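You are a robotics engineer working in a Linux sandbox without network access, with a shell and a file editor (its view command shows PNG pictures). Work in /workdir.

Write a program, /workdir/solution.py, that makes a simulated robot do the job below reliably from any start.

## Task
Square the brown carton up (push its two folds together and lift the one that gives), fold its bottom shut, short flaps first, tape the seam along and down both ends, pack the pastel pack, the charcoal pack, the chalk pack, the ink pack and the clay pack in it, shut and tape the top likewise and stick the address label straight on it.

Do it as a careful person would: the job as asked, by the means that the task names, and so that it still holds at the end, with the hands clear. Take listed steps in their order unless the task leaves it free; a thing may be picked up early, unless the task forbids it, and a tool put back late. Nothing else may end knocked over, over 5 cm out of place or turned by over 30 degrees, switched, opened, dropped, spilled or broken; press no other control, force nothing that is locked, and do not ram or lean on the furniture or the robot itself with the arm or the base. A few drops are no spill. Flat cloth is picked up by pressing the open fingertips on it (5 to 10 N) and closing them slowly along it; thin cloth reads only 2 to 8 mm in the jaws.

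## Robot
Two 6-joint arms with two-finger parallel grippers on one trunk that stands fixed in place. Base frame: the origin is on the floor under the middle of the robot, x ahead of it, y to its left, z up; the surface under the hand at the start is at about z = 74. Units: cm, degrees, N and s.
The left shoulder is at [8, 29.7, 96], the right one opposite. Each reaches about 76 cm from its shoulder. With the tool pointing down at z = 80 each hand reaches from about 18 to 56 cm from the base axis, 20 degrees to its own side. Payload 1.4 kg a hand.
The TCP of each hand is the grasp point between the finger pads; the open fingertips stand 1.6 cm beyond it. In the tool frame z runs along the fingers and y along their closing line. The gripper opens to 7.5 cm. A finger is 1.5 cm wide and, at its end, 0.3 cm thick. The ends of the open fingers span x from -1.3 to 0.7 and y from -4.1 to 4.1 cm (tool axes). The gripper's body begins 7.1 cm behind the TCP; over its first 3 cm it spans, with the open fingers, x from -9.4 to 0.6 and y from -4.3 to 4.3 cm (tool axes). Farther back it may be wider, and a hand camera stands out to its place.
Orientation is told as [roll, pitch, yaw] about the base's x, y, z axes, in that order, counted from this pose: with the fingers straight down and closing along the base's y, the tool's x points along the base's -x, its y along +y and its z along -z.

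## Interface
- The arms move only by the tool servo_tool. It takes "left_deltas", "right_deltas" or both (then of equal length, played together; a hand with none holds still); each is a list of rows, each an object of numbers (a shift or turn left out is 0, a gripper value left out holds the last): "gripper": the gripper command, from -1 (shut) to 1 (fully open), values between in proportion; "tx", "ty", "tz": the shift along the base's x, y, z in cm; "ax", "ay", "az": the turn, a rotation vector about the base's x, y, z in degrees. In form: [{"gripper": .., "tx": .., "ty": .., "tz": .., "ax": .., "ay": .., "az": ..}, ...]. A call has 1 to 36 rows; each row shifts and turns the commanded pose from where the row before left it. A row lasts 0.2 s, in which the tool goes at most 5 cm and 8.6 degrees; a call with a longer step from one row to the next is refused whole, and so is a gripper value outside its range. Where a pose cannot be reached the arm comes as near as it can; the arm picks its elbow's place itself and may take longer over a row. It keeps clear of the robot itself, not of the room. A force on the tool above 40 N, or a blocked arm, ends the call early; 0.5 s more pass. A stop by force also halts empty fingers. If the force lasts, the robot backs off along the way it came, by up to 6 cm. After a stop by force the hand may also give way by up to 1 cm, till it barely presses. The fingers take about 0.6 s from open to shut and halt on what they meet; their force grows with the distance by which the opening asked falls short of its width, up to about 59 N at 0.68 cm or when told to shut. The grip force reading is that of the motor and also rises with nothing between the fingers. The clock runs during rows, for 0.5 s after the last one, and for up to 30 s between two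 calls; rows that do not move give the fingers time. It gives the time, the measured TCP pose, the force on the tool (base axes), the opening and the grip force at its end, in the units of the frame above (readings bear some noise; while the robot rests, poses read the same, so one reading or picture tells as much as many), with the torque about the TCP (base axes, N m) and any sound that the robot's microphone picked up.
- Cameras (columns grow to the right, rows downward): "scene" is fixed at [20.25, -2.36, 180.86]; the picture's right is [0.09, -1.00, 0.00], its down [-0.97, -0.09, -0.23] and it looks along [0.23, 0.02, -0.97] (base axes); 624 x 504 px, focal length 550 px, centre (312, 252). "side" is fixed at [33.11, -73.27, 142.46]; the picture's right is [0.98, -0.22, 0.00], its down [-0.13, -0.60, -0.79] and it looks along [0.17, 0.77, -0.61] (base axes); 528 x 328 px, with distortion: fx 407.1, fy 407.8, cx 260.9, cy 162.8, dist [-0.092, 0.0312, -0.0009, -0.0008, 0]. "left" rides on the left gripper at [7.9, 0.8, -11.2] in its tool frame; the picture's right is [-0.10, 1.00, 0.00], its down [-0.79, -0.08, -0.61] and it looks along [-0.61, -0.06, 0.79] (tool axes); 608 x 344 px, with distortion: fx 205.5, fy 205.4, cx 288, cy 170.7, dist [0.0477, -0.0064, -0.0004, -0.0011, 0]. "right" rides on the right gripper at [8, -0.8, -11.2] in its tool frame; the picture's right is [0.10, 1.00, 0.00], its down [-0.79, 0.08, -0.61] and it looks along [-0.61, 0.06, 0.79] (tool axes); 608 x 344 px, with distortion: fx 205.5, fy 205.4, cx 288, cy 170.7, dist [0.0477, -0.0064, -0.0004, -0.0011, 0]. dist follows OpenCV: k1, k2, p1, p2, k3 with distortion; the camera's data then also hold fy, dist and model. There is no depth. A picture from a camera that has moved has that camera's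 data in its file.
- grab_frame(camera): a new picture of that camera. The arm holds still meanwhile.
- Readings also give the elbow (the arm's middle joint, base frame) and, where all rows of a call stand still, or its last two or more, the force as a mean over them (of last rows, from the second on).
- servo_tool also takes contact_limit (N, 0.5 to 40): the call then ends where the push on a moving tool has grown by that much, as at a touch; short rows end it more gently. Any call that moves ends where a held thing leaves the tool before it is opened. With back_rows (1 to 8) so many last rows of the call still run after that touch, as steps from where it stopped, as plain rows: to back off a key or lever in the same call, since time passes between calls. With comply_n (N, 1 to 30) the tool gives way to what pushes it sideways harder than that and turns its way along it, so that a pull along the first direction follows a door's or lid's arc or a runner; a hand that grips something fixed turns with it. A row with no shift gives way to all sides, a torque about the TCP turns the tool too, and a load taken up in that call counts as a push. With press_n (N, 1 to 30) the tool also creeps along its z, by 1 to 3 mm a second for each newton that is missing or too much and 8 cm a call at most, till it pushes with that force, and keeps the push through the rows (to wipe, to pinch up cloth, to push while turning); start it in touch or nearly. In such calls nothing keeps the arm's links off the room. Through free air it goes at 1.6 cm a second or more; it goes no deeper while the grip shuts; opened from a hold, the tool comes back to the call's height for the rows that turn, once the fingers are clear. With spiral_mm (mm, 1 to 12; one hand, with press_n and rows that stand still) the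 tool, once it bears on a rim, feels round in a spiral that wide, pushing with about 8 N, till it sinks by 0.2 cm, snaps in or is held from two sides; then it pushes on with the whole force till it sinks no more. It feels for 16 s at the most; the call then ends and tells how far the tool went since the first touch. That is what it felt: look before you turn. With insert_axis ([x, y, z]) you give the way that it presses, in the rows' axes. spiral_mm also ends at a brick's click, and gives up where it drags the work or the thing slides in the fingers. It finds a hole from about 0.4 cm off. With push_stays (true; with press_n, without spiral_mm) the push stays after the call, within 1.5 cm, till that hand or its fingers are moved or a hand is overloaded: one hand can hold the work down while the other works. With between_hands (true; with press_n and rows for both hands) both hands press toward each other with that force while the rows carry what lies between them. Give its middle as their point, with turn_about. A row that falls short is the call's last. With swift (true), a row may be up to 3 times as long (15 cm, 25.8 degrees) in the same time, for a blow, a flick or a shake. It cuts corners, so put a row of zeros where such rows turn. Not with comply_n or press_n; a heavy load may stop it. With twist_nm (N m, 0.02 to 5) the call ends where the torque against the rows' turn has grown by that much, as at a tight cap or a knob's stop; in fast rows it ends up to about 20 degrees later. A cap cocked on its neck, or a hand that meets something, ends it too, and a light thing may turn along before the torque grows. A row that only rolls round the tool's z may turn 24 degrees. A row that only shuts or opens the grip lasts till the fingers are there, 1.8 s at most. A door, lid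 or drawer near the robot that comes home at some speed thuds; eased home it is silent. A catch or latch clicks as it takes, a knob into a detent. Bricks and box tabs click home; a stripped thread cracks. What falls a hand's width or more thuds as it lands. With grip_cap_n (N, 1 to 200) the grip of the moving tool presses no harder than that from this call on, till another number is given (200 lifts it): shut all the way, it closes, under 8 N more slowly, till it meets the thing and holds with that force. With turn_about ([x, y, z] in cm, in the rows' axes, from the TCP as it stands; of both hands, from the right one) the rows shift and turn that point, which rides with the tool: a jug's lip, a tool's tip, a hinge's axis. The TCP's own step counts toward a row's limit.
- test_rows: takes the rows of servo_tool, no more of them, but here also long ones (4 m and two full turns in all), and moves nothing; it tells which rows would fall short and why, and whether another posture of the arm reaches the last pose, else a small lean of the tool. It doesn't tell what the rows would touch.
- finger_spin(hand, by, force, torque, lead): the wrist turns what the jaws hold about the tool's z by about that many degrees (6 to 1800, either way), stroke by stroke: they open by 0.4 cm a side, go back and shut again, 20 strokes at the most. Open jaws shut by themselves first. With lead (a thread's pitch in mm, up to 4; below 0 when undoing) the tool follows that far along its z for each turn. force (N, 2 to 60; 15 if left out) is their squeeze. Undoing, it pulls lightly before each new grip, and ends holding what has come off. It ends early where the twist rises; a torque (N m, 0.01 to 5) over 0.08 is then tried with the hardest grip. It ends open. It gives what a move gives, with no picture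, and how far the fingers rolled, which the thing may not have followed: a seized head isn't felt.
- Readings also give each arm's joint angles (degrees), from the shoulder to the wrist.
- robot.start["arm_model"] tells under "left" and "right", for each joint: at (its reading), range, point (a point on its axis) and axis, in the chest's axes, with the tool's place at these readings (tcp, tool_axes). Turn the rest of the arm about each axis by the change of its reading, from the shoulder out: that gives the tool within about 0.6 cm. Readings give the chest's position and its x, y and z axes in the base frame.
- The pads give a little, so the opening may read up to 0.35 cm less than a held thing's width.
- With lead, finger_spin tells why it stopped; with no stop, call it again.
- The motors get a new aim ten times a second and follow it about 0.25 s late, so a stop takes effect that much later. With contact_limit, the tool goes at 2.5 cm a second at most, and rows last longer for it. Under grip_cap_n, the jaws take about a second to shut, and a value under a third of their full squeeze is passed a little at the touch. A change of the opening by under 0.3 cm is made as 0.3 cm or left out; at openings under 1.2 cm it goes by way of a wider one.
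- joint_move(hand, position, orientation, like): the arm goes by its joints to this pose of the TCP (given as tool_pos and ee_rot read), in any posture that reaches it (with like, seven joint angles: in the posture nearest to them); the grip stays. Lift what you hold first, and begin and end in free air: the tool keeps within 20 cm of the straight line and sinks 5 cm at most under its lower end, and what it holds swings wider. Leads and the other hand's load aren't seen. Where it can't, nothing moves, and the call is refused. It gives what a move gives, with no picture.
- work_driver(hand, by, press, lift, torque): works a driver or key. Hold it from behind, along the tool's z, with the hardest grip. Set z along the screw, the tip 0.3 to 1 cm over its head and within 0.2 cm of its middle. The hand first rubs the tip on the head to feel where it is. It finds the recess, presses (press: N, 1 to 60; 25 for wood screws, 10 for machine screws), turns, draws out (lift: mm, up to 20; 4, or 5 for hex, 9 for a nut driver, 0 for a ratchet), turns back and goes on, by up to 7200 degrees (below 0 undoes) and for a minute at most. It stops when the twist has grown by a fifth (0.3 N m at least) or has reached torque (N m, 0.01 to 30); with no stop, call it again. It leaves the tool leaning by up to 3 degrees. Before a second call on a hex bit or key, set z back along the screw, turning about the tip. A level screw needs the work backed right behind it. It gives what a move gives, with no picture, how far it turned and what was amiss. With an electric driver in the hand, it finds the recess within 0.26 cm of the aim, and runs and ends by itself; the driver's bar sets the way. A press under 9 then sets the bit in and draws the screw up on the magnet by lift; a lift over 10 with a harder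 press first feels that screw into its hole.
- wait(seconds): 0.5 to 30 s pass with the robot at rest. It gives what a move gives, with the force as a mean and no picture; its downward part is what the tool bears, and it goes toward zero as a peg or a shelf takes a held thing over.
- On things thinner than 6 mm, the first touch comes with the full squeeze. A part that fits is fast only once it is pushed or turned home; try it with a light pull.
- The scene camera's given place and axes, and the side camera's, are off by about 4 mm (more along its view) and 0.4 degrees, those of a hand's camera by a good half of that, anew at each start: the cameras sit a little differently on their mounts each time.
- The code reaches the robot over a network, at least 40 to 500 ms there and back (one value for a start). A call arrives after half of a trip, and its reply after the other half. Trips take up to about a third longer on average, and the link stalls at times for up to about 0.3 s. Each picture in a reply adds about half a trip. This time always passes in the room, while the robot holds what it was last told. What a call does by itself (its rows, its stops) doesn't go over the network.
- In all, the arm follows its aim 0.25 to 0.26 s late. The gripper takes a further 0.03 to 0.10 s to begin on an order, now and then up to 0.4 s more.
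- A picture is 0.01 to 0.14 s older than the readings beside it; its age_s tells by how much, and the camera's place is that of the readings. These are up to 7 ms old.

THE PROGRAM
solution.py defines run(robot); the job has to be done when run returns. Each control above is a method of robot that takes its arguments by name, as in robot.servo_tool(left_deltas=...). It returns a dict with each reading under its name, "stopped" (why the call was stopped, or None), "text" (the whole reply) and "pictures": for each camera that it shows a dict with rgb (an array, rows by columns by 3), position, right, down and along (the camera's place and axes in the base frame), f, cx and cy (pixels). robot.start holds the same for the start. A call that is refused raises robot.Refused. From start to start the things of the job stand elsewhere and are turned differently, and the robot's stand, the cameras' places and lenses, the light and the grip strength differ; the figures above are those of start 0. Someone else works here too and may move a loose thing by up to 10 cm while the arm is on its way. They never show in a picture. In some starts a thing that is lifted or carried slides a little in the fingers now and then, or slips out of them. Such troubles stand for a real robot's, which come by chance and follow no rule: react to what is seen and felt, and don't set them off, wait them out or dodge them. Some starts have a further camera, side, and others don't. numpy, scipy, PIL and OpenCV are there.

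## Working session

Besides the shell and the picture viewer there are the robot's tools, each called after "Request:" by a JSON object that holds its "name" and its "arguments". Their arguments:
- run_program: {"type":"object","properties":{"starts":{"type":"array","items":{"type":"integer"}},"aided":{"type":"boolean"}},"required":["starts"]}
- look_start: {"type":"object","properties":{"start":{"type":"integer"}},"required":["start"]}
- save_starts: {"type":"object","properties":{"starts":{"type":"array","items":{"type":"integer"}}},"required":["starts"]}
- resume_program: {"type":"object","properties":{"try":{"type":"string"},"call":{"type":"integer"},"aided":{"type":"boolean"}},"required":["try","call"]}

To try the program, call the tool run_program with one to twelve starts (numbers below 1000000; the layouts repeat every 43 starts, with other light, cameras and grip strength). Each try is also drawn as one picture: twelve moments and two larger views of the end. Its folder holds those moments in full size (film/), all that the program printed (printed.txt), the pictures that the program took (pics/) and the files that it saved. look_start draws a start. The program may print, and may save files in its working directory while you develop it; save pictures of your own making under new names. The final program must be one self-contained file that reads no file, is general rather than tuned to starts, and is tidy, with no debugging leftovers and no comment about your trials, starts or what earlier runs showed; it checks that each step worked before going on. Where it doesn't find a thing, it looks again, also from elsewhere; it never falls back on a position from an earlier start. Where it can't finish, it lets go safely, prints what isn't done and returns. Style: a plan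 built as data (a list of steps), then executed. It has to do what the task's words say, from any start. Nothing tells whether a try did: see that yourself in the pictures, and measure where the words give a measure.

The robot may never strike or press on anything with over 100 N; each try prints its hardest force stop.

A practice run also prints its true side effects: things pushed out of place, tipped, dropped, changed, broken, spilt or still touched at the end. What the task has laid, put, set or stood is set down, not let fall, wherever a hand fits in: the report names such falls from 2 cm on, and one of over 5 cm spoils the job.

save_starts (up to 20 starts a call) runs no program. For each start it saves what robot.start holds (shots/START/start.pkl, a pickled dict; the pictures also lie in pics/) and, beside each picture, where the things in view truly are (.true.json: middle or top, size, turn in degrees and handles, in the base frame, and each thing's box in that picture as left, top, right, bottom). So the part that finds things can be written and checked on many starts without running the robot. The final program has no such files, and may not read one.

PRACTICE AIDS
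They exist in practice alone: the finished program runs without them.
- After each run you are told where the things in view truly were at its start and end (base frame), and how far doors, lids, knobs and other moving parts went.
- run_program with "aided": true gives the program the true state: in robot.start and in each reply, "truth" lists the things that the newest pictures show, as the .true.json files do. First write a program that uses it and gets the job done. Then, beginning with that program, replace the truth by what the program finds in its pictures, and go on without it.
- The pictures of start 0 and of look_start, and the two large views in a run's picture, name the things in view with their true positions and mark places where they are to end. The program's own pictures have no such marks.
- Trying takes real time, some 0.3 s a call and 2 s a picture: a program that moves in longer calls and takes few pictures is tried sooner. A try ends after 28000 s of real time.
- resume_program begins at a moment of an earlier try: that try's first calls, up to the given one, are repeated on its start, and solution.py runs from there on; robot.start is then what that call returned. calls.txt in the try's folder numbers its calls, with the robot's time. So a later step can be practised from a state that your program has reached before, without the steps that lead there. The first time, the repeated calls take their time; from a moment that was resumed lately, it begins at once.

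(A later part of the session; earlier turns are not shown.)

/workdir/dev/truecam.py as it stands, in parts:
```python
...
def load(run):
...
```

```bash
cd /workdir; cat parts/p6*.py; cat dev/calfit.py dev/truecam.py; cat dev/lookopt.py
```

```text
# ---------------------------------------------------------------- the flaps

FACE = vec(0.4, 0, 1.6)


def other(hand):
    return "right" if hand == "left" else "left"


def short_grip(job, depth):
    """The left hand's pose on the upright short flap at its end."""
    along, across = axes(job.places["carton"])
    rotation = frame(sin(28) * across - cos(28) * Z, -across)
    point = at_height(job.places["carton"], job.crease + 3) + HALF_LONG * along + 0.5 * across
    return backed(placing(TIP, point, rotation), (4.5 - depth) / cos(28))


def long_grip(job, depth):
    """The right hand's pose on the upright near long flap."""
    along, across = axes(job.places["carton"])
    lean = 44 - 1.3 * depth
    point = at_height(job.places["carton"], job.crease + 7.85 - depth) + (0.6 * depth - 9.7) * along - HALF_SHORT * across
    return placing(TIP, point, frame(sin(lean) * along - cos(lean) * Z, -along))


def hold_flap(job, hand, grip):
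    for _ in range(3):
        job.travel(hand, grip(job, -2), width=5, hold=1)
        if not job.moved("carton"):
            break
    job.line(hand, shifted(grip(job, 4.5), job.aim[hand][0] - job.pose(hand)[0]), speed=2, hold=1)
    job.settle(hand, grip(job, 4.5)[0], 0.3, 1)
    job.grip(hand, 0)
    dbg(job, "hold", hand, job.width(hand), "truth")
    if not 0.1 < job.width(hand) < 1:
        raise Failed("the fingers missed the flap")


def leave_flap(job, hand, grip):
    job.grip(hand, 5)
    job.line(hand, grip(job, -2))


def fold_short(job, hand):
    """Bends the short flap at a hand's end far into the carton, while the other hand holds that still."""
    along, across = axes(job.places["carton"])
    end, anchor = along * SIDE[hand], other(hand)
    hinge = at_height(job.places["carton"], job.crease) + HALF_LONG * end
    rest, origin = job.aim[anchor], job.pose(anchor)[0]

    def flap(angle):
        return cos(angle) * Z - sin(angle) * end

    def contact(angle, radius=5.8, off=0, shift=0, spin=None):
        """As the flap goes down, the hand spins till its flat side faces the end wall."""
        lean = np.interp(angle, (0, 60, 80, 100, 130, 160), (28, 30, 38, 40, 28, 12))
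        spin = np.interp(angle, (55, 100), (0, 90)) if spin is None else spin
        rotation = turn(along, -10) @ frame(-sin(lean) * end - cos(lean) * Z, sin(spin) * end - cos(spin) * across)
        spot = vec(0.4 * sin(spin), 0, 1.6)
        return placing(spot, hinge + shift + radius * flap(angle) - (0.3 + off) * flap(angle + 90), rotation), spot, flap(angle + 90)

    def press(*steps):
        ways = {hand: [], anchor: []}
        for angle, force in steps:
            pose, spot, normal = contact(angle, radius, shift=drift + aside * across)
            ways[hand].append(pushing(hand, pose, spot, force * normal))
            ways[anchor].append(pushing(anchor, rest, 0 * Z, -0.6 * force * normal * (1, 1, 0)))
        job.follow(ways, speed=1.2, spin=5)

    job.travel(hand, contact(0, off=3)[0], width=0, hold=1)
    job.settle(hand, contact(0, off=3)[0][0], 0.3, 1)
    lag = job.aim[hand][0] - contact(0, off=3)[0][0]
    radius, aside, drift, force, goal = 5.8 + lag[2], lag @ across, 0 * Z, 5.5, 30
    press((0, 0), (15, 3), (30, 5))
    for _ in range(22):
        drift = (job.pose(anchor)[0] - origin) * (1, 1, 0)
        arm = job.spot(hand, contact(goal)[1]) - hinge - drift
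        angle = (np.degrees(np.arctan2(-arm @ end, arm[2])) + 40) % 360 - 38
        dbg(job, "short", hand, round(goal), round(angle), np.hypot(arm @ end, arm[2]), force, radius, arm @ across, "truth")
        if angle > 152:
            break
        force = np.clip(force + 0.12 * (goal + 6 - angle), 3, 11)
        radius = np.clip(radius + 0.3 * (5.8 - np.hypot(arm @ end, arm[2])), 5, 7)
        aside, goal = np.clip(aside - 0.5 * arm @ across, -1.5, 1.5), min(angle + 10, 152)
        press((goal, force))
    job.wait(3)
    dbg(job, "bent", "truth")
    steps = [step for step in ((130, 5.8, 0), (100, 5.8, 0), (80, 5.8, 4)) if step[0] < angle] + [(30, 5.8, 7)]
    job.follow({hand: [contact(*step, drift, np.interp(goal, (55, 100), (0, 90)))[0] for step in steps], anchor: [rest] * len(steps)}, speed=2)
    if angle < 145:
        raise Failed(f"the {hand} short flap did not bend far enough")


def fold_shorts(job):
    job.find("carton")
    hold_flap(job, "left", short_grip)
    fold_short(job, "right")
    hold_flap(job, "right", long_grip)
    leave_flap(job, "left", short_grip)
    fold_short(job, "left")
    leave_flap(job, "right", long_grip)
    job.flaps = (90, 0)


def fold_longs(job):
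    """Bends both long flaps flat at once, so that their pushes cancel. They spring half way back."""
    def flap(hand, angle):
        return cos(angle) * Z - sin(angle) * SIDE[hand] * across

    def hinge(hand, angle):
        return at_height(place, job.crease + 0.35) + SIDE[hand] * (HALF_SHORT * across + np.interp(angle, (30, 90), (0.5, 4)) * along)

    def aim(hand, angle, force, off=0):
        end, normal = SIDE[hand] * along, flap(hand, angle + 90)
        rotation = turn(along, -np.interp(angle, (0, 90), (25, 5)) * (1 if hand == "left" else -0.3)) @ frame(-sin(46) * end - cos(46) * Z, end)
        point = hinge(hand, angle) + radii[hand] * flap(hand, angle) - (np.interp(angle, (0, 35), (1.3, 0.4)) + off) * normal
        return bearing(hand, FACE, point, rotation, force * normal)

    radii, forces, angles, goal = dict.fromkeys(SIDE, 5.9), dict.fromkeys(SIDE, 8), {}, 20
    job.find("carton")
    for _ in range(3):
        place = job.places["carton"]
        along, across = axes(place)
        for hand in SIDE:
            job.travel(hand, aim(hand, 0, 0, 2.5), width=0, hold=1)
        if not job.moved("carton"):
            break
    job.follow({hand: [aim(hand, 0, 0), aim(hand, 10, 4), aim(hand, 20, 7)] for hand in SIDE}, speed=1.2, spin=5)
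    for _ in range(12):
        for hand in SIDE:
            arm = job.spot(hand, FACE) + 0.4 * flap(hand, goal + 90) - hinge(hand, goal)
            angles[hand] = np.degrees(np.arctan2(arm @ flap(hand, 90), arm[2]))
            radii[hand] = np.clip(radii[hand] + 0.6 * (5.9 - np.hypot(arm @ across, arm[2])), 4.4, 7.4)
            forces[hand] = np.clip(forces[hand] + 0.12 * (goal + 6 - angles[hand]), 4, 13)
        dbg(job, "long", round(goal), vec(*angles.values()), vec(*forces.values()), "truth")
        if min(angles.values()) > 83 or goal >= 90:
            break
        goal = min(np.mean(list(angles.values())) + 8, 90)
        job.follow({hand: [aim(hand, goal, forces[hand])] for hand in SIDE}, speed=1.2, spin=5)
    bent = min(angles.values()) > 65
    if bent:
        job.follow({hand: [aim(hand, 90, 11)] for hand in SIDE}, speed=1.2)
        job.wait(5)
        dbg(job, "bent", "truth")
    job.follow({hand: [aim(hand, min(goal, 70), 0), aim(hand, min(goal, 45), 0, 0.5),
                       shifted(aim(hand, min(goal, 40), 0, 1), 3 * Z + 5 * side * along)] for hand, side in SIDE.items()}, speed=1.5, hold=2)
    if not bent:
        raise Failed("the long flaps jammed on the short ones")
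    job.flaps = (90, 53)


# ---------------------------------------------------------------- moving the carton between two fingertips

PIVOT_Z = 82.6


class Ends:
    """Holds the carton with shut fingertips on the middles of its end walls."""

    def __init__(self, job, lean, roll, force):
        self.job, self.lean, self.roll, self.force = job, lean, roll, force

    def pose(self, hand, place, z, swing, off=0):
        side = SIDE[hand]
        facing = axes((0, 0, min(place[2], 111 + 11 * side)))[0]
        rotation = turn(facing, -swing) @ leaning(heading(-side * facing), self.lean, -self.roll * side)
        return placing(TIP, at_height(place, z) + (11.7 + off) * side * axes(place)[0], rotation)

    def carry(self, places, z, swing, share=1, speed=1, spin=4, hold=1):
        self.job.follow({hand: [pushing(hand, self.pose(hand, place, z, swing), TIP, 0.45 * Z * (z > 88) - share * self.force * side * axes(place)[0])
                                for place in places] for hand, side in SIDE.items()}, speed, spin, hold=hold)

    def take(self, z, swing):
        for _ in range(3):
            for hand in SIDE:
                self.job.travel(hand, self.pose(hand, self.job.places["carton"], z, swing, 2.5), width=0, hold=1)
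            if not self.job.moved("carton"):
                break
        place = self.job.places["carton"][:3]
        for hand in SIDE:
            self.job.settle(hand, self.pose(hand, place, z, swing, 2.5)[0], 0.25, 1)
        for share in (0, 1):
            self.carry([place], z, swing, share, hold=share)
        return place

    def leave(self, place, z, swing):
        self.job.follow({hand: [self.pose(hand, place, z + up, swing, off) for up, off in ((0, 0), (0, 2.5), (3, 3))] for hand in SIDE}, speed=1.5)
        self.job.note("carton", place)


def steer(job, yaw):
    """Slides and turns the carton to the work place."""
    goal, z, ends = vec(*job.work, yaw), job.crease - 3.5, Ends(job, 50, 10, 5)
    for _ in range(3):
        error = job.find("carton")[:3] - goal
        if norm(error[:2]) < 2.5 and abs(error[2]) < 5:
            return
        ends.carry(np.linspace(ends.take(z, 10), goal, 6)[1:], z, 10, speed=1.2, hold=2)
        ends.leave(goal, z, 10)
    raise Failed("the carton would not turn")


def turn_over(job):
    """Lifts the carton by its ends, below its middle, so that its shut end swings down."""
    x, ends = max(min(job.work[0], 40), job.front + 9), Ends(job, 42, 70, 7)
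    goal = vec(x - 1, max(job.work[1], 1.5 * (x - 40)), 90)
    job.find("carton")
    ends.carry(np.linspace(ends.take(PIVOT_Z, 20), goal, 4)[1:], PIVOT_Z, 20, hold=0)
    for swing, hold in ((20, 1), (-20, 3), (0, 1)):
        ends.carry([goal], 90, swing, spin=5, hold=hold)
    dbg(job, "hung", "truth")
    ends.carry([goal], PIVOT_Z - 0.3, 0, speed=0.8)
    job.crease, job.flaps = UPRIGHT, (0, 0)
    ends.leave(goal, PIVOT_Z, 0)
    job.find("carton")
from truecam import *
def grav(h,q):
    # gravity torque per joint (Nm), rough masses
    def U(q):
        p,R,(sh,el,wr,root)=forward(h,q); return 9.81*.01*(1.2*(sh[2]+el[2])/2+.4*el[2]+.6*(el[2]+wr[2])/2+.35*wr[2]+.35*root[2]+.7*(p+R@V(-3,0,-10))[2])
    return np.array([(U(q+.01*e)-U(q))/np.radians(.01) for e in np.eye(6)])
def pred(s,dq,mount):
    p0,R0,_=forward(s['h'],s['q']); p,R,_=forward(s['h'],s['q']+dq); c=(s['cam']-p0)@R0
    return np.r_[p+R@(c+mount[:3])-s['cam'],turn_between(R0,R@Rotation.from_rotvec(mount[3:],degrees=True).as_matrix())]
def tiperr(s,v):
    D=Rotation.from_rotvec(v[3:],degrees=True).as_matrix(); tip=s['pose'][0]+s['pose'][1]@TIP
    return s['cam']+v[:3]+D@(tip-s['cam'])-tip
for run in sys.argv[1:]:
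  S=load(run)
  for h in SIDE:
    ss=[s for s in S if s['h']==h and s['n']>50]
    for s in ss: s['g']=grav(h,s['q']); s['L']=np.linalg.cholesky(np.linalg.inv(s['cov']+np.diag([.01]*3+[.01]*3))).T; s['lag']=inverse(h,*s['aim'])[0]-s['q']
    for name,feat in (('const',lambda s:0*s['g']),('grav',lambda s:s['g']),('sign',lambda s:np.tanh(s['g']*20)),('lag',lambda s:np.tanh(s['lag']*3))):
        def res(x): return np.concatenate([s['L']@(pred(s,x[:6]+x[12:]*feat(s),x[6:12])-s['v']) for s in ss]+[x[:6]/3,x[6:9]/.2,x[9:12]/.25,x[12:]/3])
        f=least_squares(res,np.zeros(18),loss='soft_l1'); x=f.x
        e=np.array([tiperr(s,pred(s,x[:6]+x[12:]*feat(s),x[6:12]))-tiperr(s,s['v']) for s in ss]); r=np.array([(pred(s,x[:6]+x[12:]*feat(s),x[6:12])-s['v'])[3:] for s in ss])
        print(run[4:],h[0],name,'cost %.0f/%d'%(f.cost,len(ss)),'dq',x[:6].round(1),'k',x[12:].round(1) if name!='const' else x[6:12].round(1),'tip',e.std(0).round(2),'rot',r.std(0).round(1))
"""true hand-camera pose from silhouettes of the true things"""
from dv import *
from scipy.ndimage import map_coordinates, distance_transform_edt
def flat_parts(place):
    return [block(on(place,(s,0,z)),(l/2,w/2,.18),turn(Z,place[2])) for s,l,w,z in ((7.5,22,25.3,74.2),(-11,15,24.5,74.4),(11,15,24.5,74.8),(-7.5,22,25.3,75.1))]
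def edge_points(solid,step=1.2):
    C=corners(solid)
    return np.vstack([np.linspace(C[i],C[j],int(norm(C[i]-C[j])/step)+2)[1:-1] for i in range(8) for j in range(i) if i^j in(1,2,4)])
class R_:
    def __init__(s,r): s.reading=r
    pose=Rig.read_pose; width=Rig.width
def prep(d):
    v=View(d['P'],R_(d['r'])); hid=v.colours==HIDDEN; mat=v.colours==0
    mat=cv2.morphologyEx(cv2.morphologyEx(mat.astype(np.uint8),cv2.MORPH_OPEN,np.ones((3,3))),cv2.MORPH_CLOSE,np.ones((3,3)))>0
    dh,idx=distance_transform_edt(hid,return_indices=True); mat=mat[tuple(idx)]
    v.sd=cv2.GaussianBlur(np.where(mat,distance_transform_edt(mat)-.5,.5-distance_transform_edt(~mat)),(0,0),1); v.free=distance_transform_edt(~np.pad(hid,1,constant_values=True))[1:-1,1:-1]
    return v
def moved(v,P,x):
    return v.origin+(P-v.origin-x[:3])@Rotation.from_rotvec(x[3:],degrees=True).as_matrix()
def samp(im,px): return map_coordinates(im,px.T[::-1],order=1,mode='nearest')
def true_cam(v,big,small):
    x=np.zeros(6)
    for S,sc,cut in ((big,8,60),(big,4,25),(big+small,2,10),(big+small,1,4),(big+small,.5,2.5)):
        P=np.vstack([edge_points(s) for s in S]); m=v.outline([moved(v,corners(s),x) for s in S if v.depth(moved(v,corners(s),x)).min()>1]); inside=distance_transform_edt(m)
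        px=v.project(moved(v,P,x)); ok=(samp(inside,px)<1.1)&(samp(v.free,px)>3)&(abs(samp(v.sd,px))<cut)&(v.depth(moved(v,P,x))>3)&(px>0).all(1)&(px<(607,343)).all(1); P=P[ok]
        if len(P)<15: return x,9,0,np.eye(6)*99
        f=least_squares(lambda x:np.r_[samp(v.sd,v.project(moved(v,P,x))),x[:3]*sc,x[3:]*sc*.1],x,loss='soft_l1',f_scale=sc,diff_step=None,x_scale=1); x=f.x
    v.P=v.project(moved(v,P,x))
    return x,np.sqrt(np.mean(f.fun[:-6]**2)),len(P),np.linalg.inv(f.jac.T@f.jac)*2
def load(run):
    fn='/workdir/runs/%s/truecam.pkl'%run
    if os.path.exists(fn): return pickle.load(open(fn,'rb'))
    out=[]; T={}; fs=sorted(glob.glob('/workdir/runs/%s/p[0-9]*.pkl'%run))
    for f in fs: T.update({t['name']:t for t in pickle.load(open(f,'rb'))['truth']})
    yaw=T['brown carton inside']['yaw']%180; c=(V(*T['brown carton back wall']['centre'])+7.5*turn(Z,yaw)@X); big=flat_parts(V(c[0],c[1],yaw))
    small=[block(t['centre'],V(*t['size'])/2,turn(Z,t['yaw'])) for k,t in T.items() if k.endswith('pack')]
    for f in fs:
        if '_cal_' not in f and '_s01_l' not in f and '_s01_r' not in f: continue
        d=pickle.load(open(f,'rb')); h=f[:-4].split('_')[-1]; view=prep(d); v,rms,n,cov=true_cam(view,big,small)
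        p,R=R_(d['r']).pose(h)
        if n:
            im=view.rgb[:,:,::-1].copy()
            for q in view.P: cv2.circle(im,tuple(q.round().astype(int).tolist()),1,(0,0,255),-1)
            cv2.imwrite(f[:-4]+'_fit.png',im)
        out.append(dict(h=h,v=v,rms=rms,n=n,cov=cov,pose=(p,R),cam=V(*d['P']['position']),q=inverse(h,p,R)[0],aim=d['aim'][h],f=f))
    pickle.dump(out,open(fn,'wb')); return out
if __name__=='__main__':
    for s in load(sys.argv[1]):
        D=Rotation.from_rotvec(s['v'][3:],degrees=True).as_matrix(); tip=s['pose'][0]+s['pose'][1]@TIP
        e=s['cam']+s['v'][:3]+D@(tip-s['cam'])-tip
        print(s['h'][0],'n%d rms%.1f sd%.1f'%(s['n'],s['rms'],np.sqrt(np.trace(s['cov'][3:,3:]))),'q',s['q'].round().astype(int),'tip',e.round(1),'rot',s['v'][3:].round(1),'tool',(s['v'][3:]@s['pose'][1]).round(1))
from mock import *
L=pickle.load(open('layouts.pkl','rb')); rng=np.random.default_rng(0)
S=shot(10); m=Mock(10); g=Job(m); P0=S['pictures']['left']; v0=View(P0,g); mount=compose(undo(g.pose('left')),(v0.origin,v0.axes))
r=dict(S); r['left_width']=0; g.reading=r; hid=View(P0,g).colours==HIDDEN; hid[:,:100]&=v0.rgb[:,:100].max(-1)==0
def info(h,pose,n):
    v=View.__new__(View); v.focal,v.centre=v0.focal,v0.centre; v.origin,v.axes=compose(pose,mount); v.colours=np.zeros_like(v0.colours)
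    so=flat_panels(L[n][2]['flat'])+[standing(L[n][2][k],PACKS[k][1]) for k in PACKS]
    v.colours[v.outline([corners(s) for s in so])>0]=2; v.colours[hid]=HIDDEN
    s=Sighting(h,pose,v); s.choose(so,3); s.points=s.points[norm(s.points-v.origin)<60]
    if len(s.points)<5: return np.zeros((8,8))
    f=lambda x:s.misses(x[:6],x[6:]); J=np.array([(f(.1*e)-f(-.1*e))/.2 for e in np.eye(8)]).T
    return J.T@J/9
C=[]
while len(C)<140:
    a=(rng.integers(12,23)*2,rng.integers(-2,16)*2,rng.integers(44,50)*2,rng.integers(-12,12)*15,rng.integers(0,12)*5,rng.integers(-12,12)*15)
    pose=(V(*a[:3]),leaning(*a[3:]))
    if margin('left',pose)<8 or g.room('left',[pose],7.5)[1]<2.5 or (pose[1]@V(-.4,0,.9))@unit(V(42,2,74)-pose[0]-pose[1]@V(8,0,-11))<.8: continue
    C.append((a,pose))
N=[39,14,10,0,18]
I={h:np.array([[info(h,(p if h=='left' else (MIRROR@p[0],MIRROR@p[1]@MIRROR)),n) for n in N] for a,p in C]) for h in SIDE}
W=[(V(42,y,z),leaning(hd,l,ro)) for y,z,hd,l,ro in ((12,96,-75,28,90),(12,88,-75,50,0),(0,78,0,0,70),(20,76,0,0,0),(0,92,-35,40,0),(5,82,-90,42,-70),(-8,95,10,70,0))]
Jw=np.array([[(forward('left',inverse('left',*p)[0]+.1*e)[0]-p[0])/.1 for e in np.eye(6)] for p in W]); Jw=np.concatenate([Jw,-np.eye(3)[None,:2].repeat(len(W),0)],1)
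pr=np.diag(1/np.r_[1.2,1.2,1.2,2.2,2.2,2.2,.7,.7]**2)
def score(ids): return sum(np.einsum('wai,nab,wbi->',Jw,np.linalg.inv(I[h][ids].sum(0)+pr),Jw) for h in SIDE)/2/len(N)/len(W)
for k in (3,4,5):
    ids=list(range(k))
    for _ in range(3):
        for j in range(k): ids[j]=min(range(len(C)),key=lambda c:score(ids[:j]+[c]+ids[j+1:]))
    print(k,np.sqrt(score(ids)).round(3))
    for i in ids: print('  ',tuple(map(int,C[i][0])),inverse('left',*C[i][1])[0].round(),margin('left',C[i][1]).round())
```

```bash
cd /workdir; cat parts/p7*.py
```

```text
# ---------------------------------------------------------------- the tape gun; a grasp is the hand's pose in the gun's axes

PLAIN = (vec(1.5, 0, -0.8), DOWN)
REVERSED = (vec(5, 0, -0.8), turn(Y, -25) @ np.diag([1.0, -1.0, -1.0]))
GUN_BALLS = np.array([(*ROLL, 5.5), (23.3, -3, 1.3, 1.8), (23.3, -3, -1.3, 1.8), (19.5, 0, 0, 2.7)] + [(x, 0, 0, 1.5) for x in (-5, -2, 1, 4)])


def gun_grip(place, grasp, up=0):
    return compose((at_height(place, GUN_Z + up), turn(Z, place[2])), grasp)


def in_hand(grasp, points):
    return (points - grasp[0]) @ grasp[1]


def carrying(pose, grasp, weight=4.5, force=0 * Z):
    """The aim that makes up for the gun's weight and pushes its roller with a force."""
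    loads = ((GUN_WEIGHT_AT, weight * Z), (ROLLER, force))
    q = sum(inverse("right", *pushing("right", pose, in_hand(grasp, spot), load))[0] for spot, load in loads) - inverse("right", *pose)[0]
    return forward("right", np.clip(q, JOINT_LOW + 1, JOINT_HIGH - 1))[:2]


def take_gun(job, grasp):
    job.find("gun")
    for _ in range(3):
        known = job.places["gun"]
        job.travel("right", gun_grip(known, grasp, 6), width=6, hold=2)
        if not job.seek(job.view("right"), "gun"):
            job.seek(job.view(), "gun")
        if norm((job.places["gun"] - known)[:2]) < 2.5:
            break
    over, pose = (gun_grip(job.places["gun"], grasp, up) for up in (4, 0))
    if margin("right", over, pose) < 0:
        over, pose = (gun_grip((*job.places["gun"][:2], known[2]), grasp, up) for up in (4, 0))
    job.line("right", over, hold=1)
    job.settle("right", over[0], 0.3, 1)
    job.shift("right", -4 * Z, speed=1.5, hold=1)
    job.settle("right", pose[0], 0.25)
    job.grip("right", 0, grip_cap_n=200)
    dbg(job, "gun taken", job.width("right"), "truth")
    if not 1.7 < job.width("right") < 2.7:
        raise Failed("the fingers missed the gun's handle")
    job.forget("gun")
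    job.grasp, job.load["right"] = grasp, np.c_[in_hand(grasp, GUN_BALLS[:, :3]), GUN_BALLS[:, 3]]
    job.line("right", *[carrying(shifted(pose, up * Z), grasp) for up in (2.5, 7)], speed=1.5)


def put_gun(job, place):
    job.travel("right", carrying(gun_grip(place, job.grasp, 7), job.grasp))
    job.line("right", carrying(gun_grip(place, job.grasp, 2.5), job.grasp), speed=1.5)
    job.line("right", gun_grip(place, job.grasp, 0.2), speed=0.6, hold=1)
    job.grip("right", 6)
    job.load["right"] = NO_LOAD
    job.note("gun", place)
    job.line("right", gun_grip(place, job.grasp, 7))


def choose_gun_place(job):
    """A place beside the work where the gun lies turned so far that the hand can take it either way round."""
    def cost(place):
        centres = on(place, GUN_BALLS[:, :3], GUN_Z)
        gap = min((block_distance(job.solids[name], centres) - GUN_BALLS[:, 3]).min() for name in ("cloth", "feeder"))
        gap = min(gap, (norm(centres[:, :2] - job.work) - GUN_BALLS[:, 3]).min() - 16, centres[0, 0] - job.front - 4, place[0] - job.front,
                  (block_distance(job.solids["carton"], centres) - GUN_BALLS[:, 3]).min() - 2.5)
        return 0.1 * norm((place - job.places["gun home"]) * (1, 1, 0.3)) + 3 * max(0, 3 - gap)

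    def strain(place):
        rooms = [job.room("right", [gun_grip(place, grasp, up) for up in (0, 8)], 6, ("table", "gun")) for grasp in (PLAIN, REVERSED)]
        return sum(0.5 * max(0, 14 - joints) + 3 * max(0, 1.5 - gap) for joints, gap in rooms)

    best, least = None, np.inf
    places = [vec(x, y, yaw) for x in range(20, 54, 2) for y in range(-52, -24, 2) for yaw in range(25, 95, 7)]
    for value, place in sorted(((cost(place), place) for place in places), key=lambda item: item[0]):
        if value < least and value + strain(place) < least:
            best, least = place, value + strain(place)
    dbg(job, "gun place", best, least, cost(best))
    return best


def turn_gun(job):
    """Lays the gun so that the hand can take it the way that taping needs."""
    job.places["gun rest"] = choose_gun_place(job)
    take_gun(job, PLAIN)
    put_gun(job, job.places["gun rest"])


def return_gun(job):
    home = job.places["gun home"]
    take_gun(job, PLAIN)
    put_gun(job, home)
    job.park("right")
    error = job.find("gun") - home
    if norm(error[:2]) > 3 or abs(wrap(error[2])) > 15:
        raise Failed("the gun is not back at its place")


def seam_pose(job, up, s=7):
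    along = axes(job.places["carton"])[0]
    return placing(FACE, at_height(job.places["carton"], job.crease + LID + up) + s * along, frame(-sin(40) * along - cos(40) * Z, along))


def hold_seam(job):
    """Presses both long flaps flat with the open fingers of the left hand."""
    for _ in range(3):
        job.travel("left", seam_pose(job, 8), width=OPEN, hold=1)
        if not job.moved("carton"):
            break
    job.line("left", seam_pose(job, 4.5), hold=1)
    job.settle("left", seam_pose(job, 4.5)[0])
    for up, force, width in ((3, 6, OPEN), (2, 10, 6), (1, 13, 4.5), (0, 18, 4)):
        job.line("left", pushing("left", seam_pose(job, up), FACE, -force * Z), width=width, speed=1)
    dbg(job, "seam", job.spot("left", FACE)[2] - job.crease - LID, "truth")
    if abs(job.spot("left", FACE)[2] - job.crease - LID) > 2:
        raise Failed("the long flaps would not lie flat")
    job.flaps = (90, 90)
    job.note("carton", job.places["carton"])
    job.moved("carton")


class Roller:
    """Guides the gun's roller in the plane of the seam: s along it from the carton's middle, up from the lid."""

    def __init__(self, job):
        self.job, self.aside = job, 0
        self.origin = at_height(job.places["carton"], job.crease + LID)
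        self.along, self.across = axes(job.places["carton"])

    def aim(self, s, up, tilt, ahead=0, lift=0):
        point = self.origin + s * self.along + up * Z + self.aside * self.across
        gun = placing(ROLLER, point, frame(-self.across, -cos(tilt) * self.along - sin(tilt) * Z))
        return carrying(compose(gun, REVERSED), REVERSED, 2.5, ahead * self.along + lift * Z)

    def go(self, *steps, speed=0.8):
        """Goes through steps of (s, up, the gun's tilt, force ahead, force up), and tells where the roller is."""
        self.job.line("right", *[self.aim(*step) for step in steps], speed=speed, spin=4)
        at = self.job.spot("right", in_hand(REVERSED, ROLLER)) - self.origin
        self.aside = np.clip(self.aside - 0.5 * at @ self.across, -2.5, 2.5)
        dbg(self.job, "roller", vec(*steps[-1]), vec(at @ self.along, at[2], at @ self.across), "roller")
        return at @ self.along, at[2]


def tape_up_first_end(job, roller):
    job.travel("right", roller.aim(-17.5, -2.5, 70), hold=2)
    low = -8.7 - roller.go((-17, -2.5, 70))[1]
    wall, up = roller.go((-16, low, 70), (-12.6, low, 70, 3), (-12.6, low, 70, 7))
    for height in np.arange(up + 2, 5, 1.2):
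        s, up = roller.go((wall, height, 70, 5 if up < -2.5 else 3.5, 3))
        if s > wall + 1:
            break
    roller.go((wall + 2.2, 1.2, 68, 0, -1), (wall + 2.2, 1.2, 68, 0, -5))
    for s in np.linspace(wall + 2.2, -4, 4)[1:]:
        roller.go((s, 1.2, 66, 0.5, -5))


def anchor_pose(job, up, aside=4):
    place = job.places["carton"]
    return placing(TIP, at_height(place, job.crease + LID + 0.4 + up) + aside * axes(place)[1], leaning(place[2] + 120, 55, 265))


def tape_down_second_end(job, roller):
    job.line("left", seam_pose(job, 0.3), seam_pose(job, 3, 9), seam_pose(job, 4, 15), speed=1.5)
    job.shift("left", vec(3, 14, 0))
    for s in (-1, 2.5, 6):
        roller.go((s, 1.2, 60 - 2 * s, 0.5, -5))
    job.travel("left", anchor_pose(job, 3), width=0, hold=1)
    job.settle("left", anchor_pose(job, 3)[0], 0.3, 1)
    job.line("left", anchor_pose(job, 0), pushing("left", anchor_pose(job, 0), TIP, -18 * Z), speed=0.9)
    edge, level = roller.go((7, 1.2, 38, 0, -5))
    for goal in np.arange(7.8, 17, 0.8):
        s, up = roller.go((goal, 1.2, 38, 0, -5))
        if up < level - 1:
            break
        edge = s
    roller.go((edge + 1.6, 1.2, 38))
    roller.go((edge + 0.9, 0, 38, -4), (edge + 0.9, 0, 38, -10))
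    for up in (-2, -4, -5.5):
        roller.go((edge + 0.9, up, 38, -10))
    roller.go((edge + 0.9, -5.5, 55, -7))
    roller.go((edge + 2.5, -5, 57))
    job.line("left", anchor_pose(job, 0), anchor_pose(job, 3, 6), speed=2)
    job.travel("left", ASIDE)
    roller.go((edge + 3, 4, 50), (edge - 3, 8, 45), speed=2)


def tape(job):
    take_gun(job, REVERSED)
    job.find("carton")
    hold_seam(job)
    roller = Roller(job)
    tape_up_first_end(job, roller)
    tape_down_second_end(job, roller)
    put_gun(job, job.places["gun rest"])
    place, view = job.find("carton"), job.view()
    lanes = [[footprint((*on(place, (s, 0, 0))[:2], place[2]), (4, 2), job.crease + LID)] for s in (-8, -4, 0, 4, 8)]
    shares = [view.share(lane, "orange") for lane in lanes]
    dbg(job, "tape", vec(*[share for share, _ in shares]), "truth")
    if any(share < 0.6 and count > 20 for share, count in shares):
        raise Failed("the tape does not cover the seam")
```

```bash
cd /workdir; cat parts/p8*.py parts/p9*.py
```

```text
# ---------------------------------------------------------------- the packs

PAD = vec(-0.3, 0, 0.9)
# Two stacks in the middle, clear of the short flaps' swing: how far across, the height of what is beneath, and the turn.
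BERTHS = {"pastel": (3.7, 74.8, 0), "charcoal": (-3.7, 74.8, 0), "chalk": (-3.7, 77, 0), "ink": (3.7, 77.2, 0), "clay": (-3, 79.8, 90)}


def pack_pose(top, yaw, pitch=0, roll=0):
    return placing(PAD, top - Z, turn(Z, yaw) @ turn(X, roll) @ turn(Y, -pitch) @ DOWN)


def pack_opening(name):
    return min(PACKS[name][1][1] + 2.6, OPEN)


def pack_grasp(job, name, place):
    """The most upright (yaw, pitch, roll) with which the left hand can take a pack, if there is one."""
    top = at_height(place, TABLE + PACKS[name][1][2])
    grasps = [(place[2] + flip, pitch, roll) for pitch in (0, 5, -5, 10, -10, 15, -15) for roll in (0, 5, -5, 10, -10) for flip in (0, 180)]
    for grasp in sorted(grasps, key=lambda g: abs(g[1]) + 2 * abs(g[2])):
        pose = pack_pose(top, *grasp)
        joints, gap = job.room("left", [pose, backed(pose, 5)], pack_opening(name), (name, "table"))
        if joints > 4 and gap > 0.4:
            return grasp
    return None


def drag(job, name):
    """Draws a pack, with a fingertip on its top, to where it can be taken and is out of the way."""
    place, size = job.places[name], PACKS[name][1]
    goals = []
    for x in np.arange(job.front + 7, 60, 2):
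        for y in range(-6, 44, 2):
            way = [footprint(place + f * vec(x - place[0], y - place[1], 0), size) for f in np.linspace(0.3, 1, 6)]
            if 24 < norm(vec(x, y) - arm_base("left")[:2]) < 47 and norm(way[-1][:, :2] - job.work).min() > 16:
                cost = norm(place[:2] - (x, y)) + 8 * max(0, 3.5 - job.gap(way[-1], name))
                goals.append((cost + 12 * max(0, 1 - job.gap(np.vstack(way), name)), x, y))
    top, outward = at_height(place, TABLE + size[2]), heading(at_height(place, 0) - arm_base("left"))

    def free(pose):
        joints, gap = job.room("left", [pose, shifted(pose, 3 * Z)], 0, (name,))
        return joints > 5 and gap > 0.4

    holds = [placing(TIP, top - inward * turn(Z, outward) @ X, leaning(outward + aside, lean, roll)) for inward in (0, 1.2)
             for lean in (10, 20, 30, 40, 47, 54, 60, 66) for aside in (0, 30, -30, 70) for roll in (0, 90, -90)]
    holds = [pose for pose in holds if free(pose)]
    for _, x, y in sorted(goals)[:80] if holds else ():
        way = vec(x - place[0], y - place[1], 0)
        start = next((pose for pose in holds if free(shifted(pose, way))), None)
        if start and pack_grasp(job, name, place + way):
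            job.travel("left", shifted(start, 3 * Z), width=0, hold=1)
            if job.seek_near(name) > 1.5:
                return
            start = shifted(start, (job.places[name] - place) * (1, 1, 0) - 0.3 * unit(way))
            end = shifted(start, way + unit(way))
            job.settle("left", start[0] + 3 * Z, 0.3, 1)
            job.line("left", start, pushing("left", start, TIP, -5 * Z), speed=0.6)
            job.line("left", *[pushing("left", pose, TIP, 2 * unit(way) - 5 * Z) for pose in (start, end)], speed=1.5, hold=1)
            job.line("left", end, shifted(end, 4 * Z), speed=1.5)
            dbg(job, "dragged", name, place, way, np.degrees(np.arccos(-start[1][2, 2])))
            job.note(name, place + way)
            job.seek_near(name)
            return
    raise Failed(f"the {name} pack cannot be drawn near")


def clear_work_place(job):
    for name in PACKS:
        for _ in range(3):
            if norm(footprint(job.places[name], PACKS[name][1])[:, :2] - job.work).min() < 12.5:
                drag(job, name)


def seize(job, name):
    """Takes a pack from the table, having looked at it from close by."""
    size, pose = PACKS[name][1], None
    for _ in range(8):
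        grasp = pack_grasp(job, name, job.places[name])
        if grasp is None:
            pose = drag(job, name)
            continue
        looked, pose = pose, pack_pose(at_height(job.places[name], TABLE + size[2]), *grasp)
        if looked and norm(looked[0] - pose[0]) < 1.5 and norm(turn_between(looked[1], pose[1])) < 20:
            break
        job.travel("left", backed(pose, 4.5), width=pack_opening(name), hold=2)
        job.seek_near(name)
    else:
        raise Failed(f"the {name} pack cannot be reached")
    over = backed(pose, 2.8)
    job.line("left", shifted(over, job.aim["left"][0] - job.pose("left")[0]), speed=1.5, hold=1)
    job.settle("left", over[0], 0.2)
    job.shift("left", pose[0] - over[0], speed=0.6, hold=1)
    job.settle("left", pose[0], 0.35, 1)
    job.grip("left", 0, grip_cap_n=12)
    if abs(job.width("left") - size[1]) > 0.5:
        raise Failed(f"the fingers missed the {name} pack")
    place = find_pack(job.view("left"), name, around(job.places[name], 6))
    point, rotation = job.pose("left")
    offset = 0 if place is None else (at_height(place, point[2]) - point - rotation @ PAD) @ unit(rotation[:, 0] * (1, 1, 0))
    dbg(job, "seized", name, grasp, job.width("left"), offset, "pack")
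    job.forget(name)
    job.load["left"] = np.array([(x * size[0], 0, size[2] / 2, 2.8) for x in (-0.25, 0.25)])
    job.line("left", backed(job.aim["left"], 5), speed=2)
    return np.clip(offset, -1, 1)


def reachable(pose):
    """The pose, tipped away from the left shoulder as far as the arm needs to reach it."""
    axis = np.cross(pose[0] - arm_base("left"), Z)
    tipped = [placing(PAD, pose[0] + pose[1] @ PAD, turn(axis, angle) @ pose[1]) for angle in range(0, 40, 2)]
    return next((option for option in tipped if margin("left", option) > 3), tipped[-1])


def stow(job, name, offset):
    """Lowers the pack in the hand to its berth. The hand's body goes in first, then its camera."""
    size, (aside, floor, twist) = PACKS[name][1], BERTHS[name]
    top, roll = floor + size[2], 0 if twist else 10 * np.sign(aside)

    def pose(s, b, z, rolled=0):
        place = job.places["carton"]
        along, across = axes(place)
        return reachable(pack_pose(at_height(place, z) + s * along + b * across, place[2] + twist - 180, 0, rolled))

    entry, s = ((0, aside), 0) if twist else ((1.5, 0.3 * aside), np.clip(-offset, -0.8, 0.4))
    for _ in range(3):
        job.travel("left", pose(*entry, 94.5 + size[2]), hold=1)
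        if not job.moved("carton"):
            break
    job.line("left", pose(*entry, 91), pose(*entry, 86.5), speed=2, hold=1)
    job.settle("left", pose(*entry, 86.5)[0], 0.3, 1)
    lag = (job.aim["left"][0] - job.pose("left")[0]) * (1, 1, 0)
    way = [] if twist else [pose(*entry, 84.2), pose(-0.8, entry[1], 83.6), pose(s, aside, max(82, top + 1.3), roll)]
    way.append(pose(s, aside, top + 1.2, roll))
    job.line("left", *[shifted(step, lag) for step in way], speed=1.2, spin=5, hold=1)
    job.settle("left", way[-1][0], 0.3, 1)
    job.shift("left", -1.5 * Z, speed=0.7, hold=1)
    high = job.pose("left")[0][2] - way[-1][0][2] + 1.2
    dbg(job, "stowed", name, high, job.force("left"), "pack")
    if high < 1.8:
        job.grip("left", size[1] + 0.9)
        job.load["left"] = NO_LOAD
    out = backed((job.pose("left")[0], way[-1][1]), 3.2)
    job.line("left", out, *([] if twist else [pose(-0.3, entry[1], max(84, top + 3.5))]), pose(*entry, 87), pose(*entry, 97), speed=2)
    if high >= 1.8:
        raise Failed("the hand did not get down into the carton")


def pack(job, name):
    job.find(name)
    job.find("carton")
    stow(job, name, seize(job, name))
    job.travel("left", ASIDE)
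    carton = job.find("carton")
    place = find_pack(job.view(), name, around(carton, 9), BERTHS[name][1])
    dbg(job, "berth", name, None if place is None else (at_height(place, 0) - at_height(carton, 0)) @ np.array(axes(carton)).T, "pack")
    job.places[name] = place


# ---------------------------------------------------------------- the label

LABEL_YAW, LABEL_ASIDE = 80, -2.8


def label_pose(edge, yaw, depth, pitch, skew):
    """The pose that holds a label so deep from the middle of its near edge, with the hand skewed in the label's plane."""
    ahead = turn(Z, yaw) @ X
    rotation = frame(cos(pitch) * ahead - sin(pitch) * Z, -Z) @ turn(Z, 90) @ turn(Y, skew)
    return placing(0.8 * Z, edge + (depth - 0.8) * ahead, rotation)


def take_label(job):
    """Draws the label off its feeder by the end that stands over. Tells the hand's skew."""
    place = job.find("label")
    edge, ahead = on(place, (-LABEL[0] / 2, 0, 0), LABEL_Z), turn(Z, place[2]) @ X
    lid = on(job.places["carton"], (-LABEL[0] / 2, 0, 2), UPRIGHT)

    def mark(skew):
        poses = [label_pose(edge, place[2], depth, 28, skew) for depth in (-2, 1.7)]
        joints, gap = job.room("right", poses, 4.5, ("feeder",))
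        return min(joints, margin("right", label_pose(lid, LABEL_YAW, 1.7, 30, skew)), 12) + 3 * min(gap, 2) - 0.1 * abs(skew)

    skew = max(range(-35, 36, 5), key=mark)
    before, at = (label_pose(edge, place[2], depth, 28, skew) for depth in (-2, 1.7))
    job.travel("right", before, width=4.5, hold=1)
    job.settle("right", before[0])
    job.shift("right", at[0] - before[0], speed=1, hold=1)
    job.settle("right", at[0])
    job.grip("right", 0, grip_cap_n=200)
    job.line("right", shifted(at, 9 * (Z - ahead)), speed=1, hold=1)
    job.load["right"] = np.array([(x, 0, z, 1.5) for x in (-2.5, 2.5) for z in (3, 7, 10)])
    dbg(job, "label taken", skew, mark(skew), job.width("right"), "label")
    return skew


def stick_label(job):
    skew = take_label(job)
    place, top = job.find("carton"), UPRIGHT + LID
    along, across = axes(place)
    centre = at_height(place, top) + LABEL_ASIDE * across

    def held(s, up):
        return label_pose(centre + s * along + up * Z, place[2], 1.7, 30, skew)

    def finger(s, up, b=0):
        return placing(TIP, centre + s * along + b * across + up * Z, leaning(-60, 40))

    def press(s, b=0):
        job.line("left", finger(s, 1.5, b), speed=1.5)
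        job.line("left", finger(s, 0, b), pushing("left", finger(s, 0, b), TIP, -8 * Z), speed=1, hold=3)

    job.travel("right", held(-3.5, 10), hold=1)
    job.settle("right", held(-3.5, 10)[0])
    job.line("right", held(-3.5, 6.5), held(-5.2, 3.5), held(-5.7, 1.2), speed=1, hold=1)
    job.settle("right", held(-5.7, 1.2)[0], 0.3, 1)
    job.load["right"] = NO_LOAD
    dbg(job, "label down", "label")
    job.travel("left", finger(4, 4), width=0, hold=1)
    press(4)
    job.line("right", held(-5.7, 1.8), width=1.6, hold=3)
    job.line("right", held(-8.5, 2.2), speed=0.6)
    job.line("right", held(-12.5, 3), held(-16, 6), speed=1.5)
    job.line("left", finger(4, 2))
    for s, b in ((1.3, 0), (-1.3, 0), (-4, 0)):
        press(s, b)
        job.line("left", finger(s, 2, b))
    job.line("left", finger(-4, 8))
    job.park(*SIDE)
    dbg(job, "label stuck", find_label(job.view(), top, place), "label")


# ---------------------------------------------------------------- the plan

PLAN = [
    ("look round", survey),
    ("learn where the hands are", calibrate),
    ("look round again", survey),
    ("clear the work place", clear_work_place),
    ("lay the gun ready", turn_gun),
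    ("square the carton up", square),
    ("stand it bottom up", stand_up),
    ("fold the bottom's short flaps", fold_shorts),
    ("fold the bottom's long flaps", fold_longs),
    ("turn the bottom to the gun", steer, TAPING_YAW),
    ("tape the bottom", tape),
    ("turn the carton back", steer, 90),
    ("turn it over", turn_over),
    *[(f"pack the {name} pack", pack, name) for name in PACKS],
    ("fold the top's short flaps", fold_shorts),
    ("fold the top's long flaps", fold_longs),
    ("turn the top to the gun", steer, TAPING_YAW),
    ("tape the top", tape),
    ("turn the top to the label", steer, LABEL_YAW),
    ("stick the label on", stick_label),
    ("put the gun back", return_gun),
]
```

```bash
cd /workdir/dev; export OMP_NUM_THREADS=1; ls ../runs/087_start10 | grep -v fit | head -12; cat > t_x.py <<'E'
from truecam import *
SS=[load('087_start%d'%n) for n in (10,39,14)]
for i,s in enumerate(SS[0]):
    print(i,s['h'][0],s['q'].round().astype(int),s['pose'][0].round(),' '.join('n%d/%.1f/%.1f'%(S[i]['n'],S[i]['rms'],np.sqrt(np.trace(S[i]['cov'][3:,3:]))) for S in SS if i<len(S)))
print([len(S) for S in SS])
E
python3 t_x.py
```

```text
calls.txt
film
film.png
log.txt
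p001_s_scene.pkl
p001_s_scene.png
p002_s_scene.pkl
p002_s_scene.png
p003_cal_left.pkl
p003_cal_left.png
p004_cal_left.pkl
p004_cal_left.png
0 l [ 20   7 117  46  91  37] [33. 18. 89.] n102/0.7/0.5 n69/1.0/0.6 n113/1.0/1.0
1 l [ 28  12 102  75  99  24] [28. 19. 94.] n102/0.8/1.0 n45/0.3/2.3 n36/0.3/3.3
2 l [-7 41 75 75 38  0] [44. 21. 94.] n117/0.6/0.6 n63/0.8/1.0 n129/0.8/0.9
3 l [  8  17 103  34  62  67] [45. 13. 96.] n97/0.7/0.8 n85/0.6/0.7 n76/0.7/1.2
4 l [  7   4 112  40  69  11] [39. 19. 95.] n104/0.9/0.6 n96/0.8/0.5 n70/1.2/1.8
5 l [-11 -21 135  41  53  -9] [30. 25. 95.] n112/0.8/0.5 n48/0.9/1.7 n82/0.6/0.7
6 l [ 25   0 137  16  92  13] [33. 17. 85.] n114/0.8/0.5 n74/0.6/0.4 n105/0.8/0.6
7 l [  0  27 100  35  38  21] [44. 16. 93.] n52/1.1/0.7 n75/1.2/0.9 n51/0.7/0.8
8 l [18 37 82 65 87 39] [40. 15. 87.] n65/1.0/0.7 n70/1.0/1.0 n95/1.0/0.5
9 l [ 47   4 116  40 110  16] [31. 10. 92.] n108/0.6/0.6 n82/0.6/0.7 n57/0.8/1.1
10 l [ 61  18 100  48 120  50] [29.  0. 92.] n106/0.8/0.6 n63/0.7/1.5 n73/0.9/1.2
11 l [ 55  25  92  68 117  41] [29.  6. 91.] n101/0.8/0.7 n89/0.7/0.9 n90/0.6/0.7
12 l [22 28 85 73 49 66] [34.  4. 99.] n39/0.5/4.5 n30/0.7/2.0 n96/0.7/0.5
13 l [ 54  -9 133  19 109  25] [28.  6. 92.] n103/0.7/0.5 n22/0.9/6.9 n65/0.8/0.7
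14 l [ 23  10 105  29  74  25] [42.  8. 96.] n80/0.7/0.6 n108/0.7/0.5 n117/0.7/0.8
15 l [ 29  15  97  32  83 106] [46.  1. 99.] n105/0.6/0.9 n73/0.8/0.9 n34/0.5/1.9
16 l [ 1 13 95 61 78 95] [43. 22. 98.] n117/0.9/1.2 n43/0.7/1.2 n92/0.7/0.5
17 l [ 63  12 118  41 130  25] [28.  8. 89.] n86/0.7/0.7 n64/0.7/1.2 n71/0.8/1.1
18 l [26 17 95 77 95 26] [30. 18. 95.] n83/0.9/1.0 n124/1.2/0.7 n41/0.7/2.1
19 l [39 38 83 48 71 74] [35. -6. 88.] n33/0.4/2.5 n76/0.9/1.0 n71/0.4/1.2
20 l [ 41  25  86  74 103  74] [32.  7. 93.] n91/0.9/0.8 n64/1.1/0.9 n52/0.6/1.4
21 l [  6 -10 128  14  65 -72] [44. 23. 98.] n86/0.3/1.2 n81/0.7/0.8 n70/0.8/0.8
22 r [ 34  -4 134  25 113 -20] [ 34. -21.  89.] n58/0.7/1.3 n97/0.9/0.8 n155/0.8/0.5
23 r [ 43   0 120  46  96 -45] [ 30. -14.  92.] n74/0.9/0.9 n66/1.1/0.5 n37/1.6/6.0
24 r [ 53  -5 157 -20 115 -55] [ 32. -12.  87.] n82/0.9/1.0 n34/1.0/1.9 n107/0.7/0.7
25 r [ 49  18 116  17 129 -46] [ 41. -10.  91.] n73/0.9/1.3 n28/1.1/5.6 n101/0.8/0.9
26 r [45 38 75 53 84 -7] [37.  2. 88.] n56/0.6/0.9 n21/1.3/2.4 n51/0.5/1.6
27 r [ 61  31  80  69 103  17] [26.  1. 92.] n61/0.6/1.3 n35/1.1/0.9 n91/0.6/1.1
28 r [-7 35 85 61 43 21] [ 44. -21.  93.] n99/0.7/0.7 n65/0.7/0.7 n50/1.0/5.8
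29 r [10 42 81 60 57 43] [ 43. -12.  88.] n110/0.7/0.7 n81/0.8/0.8 n90/0.8/0.6
30 r [ 49  24  89  33 101 -12] [40.  3. 94.] n100/0.9/0.8 n0/9.0/17.2 n60/1.0/1.2
31 r [ 49  37  91  20 116  74] [43.  8. 86.] n80/0.7/0.7 n60/1.0/3.5 n67/0.6/1.3
32 r [46 46 70 60 86  2] [35.  2. 85.] n38/0.3/1.7 n20/1.2/3.5 n90/0.7/0.7
33 r [43 24 84 55 72 89] [32.  7. 97.] n90/0.9/1.0 n53/0.5/1.2 n57/0.8/1.2
34 r [ 53  32  68  59 114 -41] [41.  1. 98.] n105/0.7/1.2 n59/0.6/3.8 n67/0.8/0.8
35 r [  1  19 144 -35  45  95] [ 42. -14.  90.] n76/0.6/1.2 n38/0.7/3.1 n67/0.7/1.2
36 r [ 16  18  86  77  81 -58] [ 38. -22.  97.] n99/0.7/1.4 n39/0.7/1.5 n70/0.8/1.4
37 r [ 13  35  87  55  86 -16] [ 43. -22.  86.] n92/0.7/1.0 n62/0.6/1.1 n89/0.9/0.7
38 r [ 30 -10 147   4  81  55] [30. -9. 88.] n107/0.7/0.7 n62/0.8/1.2 n83/0.8/0.8
39 r [ 21  31  77  61  91 -35] [ 46. -17.  92.] n110/0.7/0.8 n83/0.9/1.6 n71/0.9/0.8
40 r [ 8 37 89 68 68 -2] [ 36. -19.  86.] n72/1.0/1.5 n76/0.9/0.9 n52/0.9/3.3
41 r [ 26   8 106  55 106 -69] [ 40. -23.  95.] n37/0.5/4.0 n24/1.3/1.9 n41/0.4/1.5
42 r [32 25 98 57 88 18] [ 32. -11.  87.] n55/1.0/2.1 n23/1.4/3.1 n48/0.7/1.0
43 r [ 27  25 102  19  65  20] [43. -2. 90.] n91/0.8/0.8 n36/0.9/4.3 n140/0.7/1.1
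[44, 44, 44]
```

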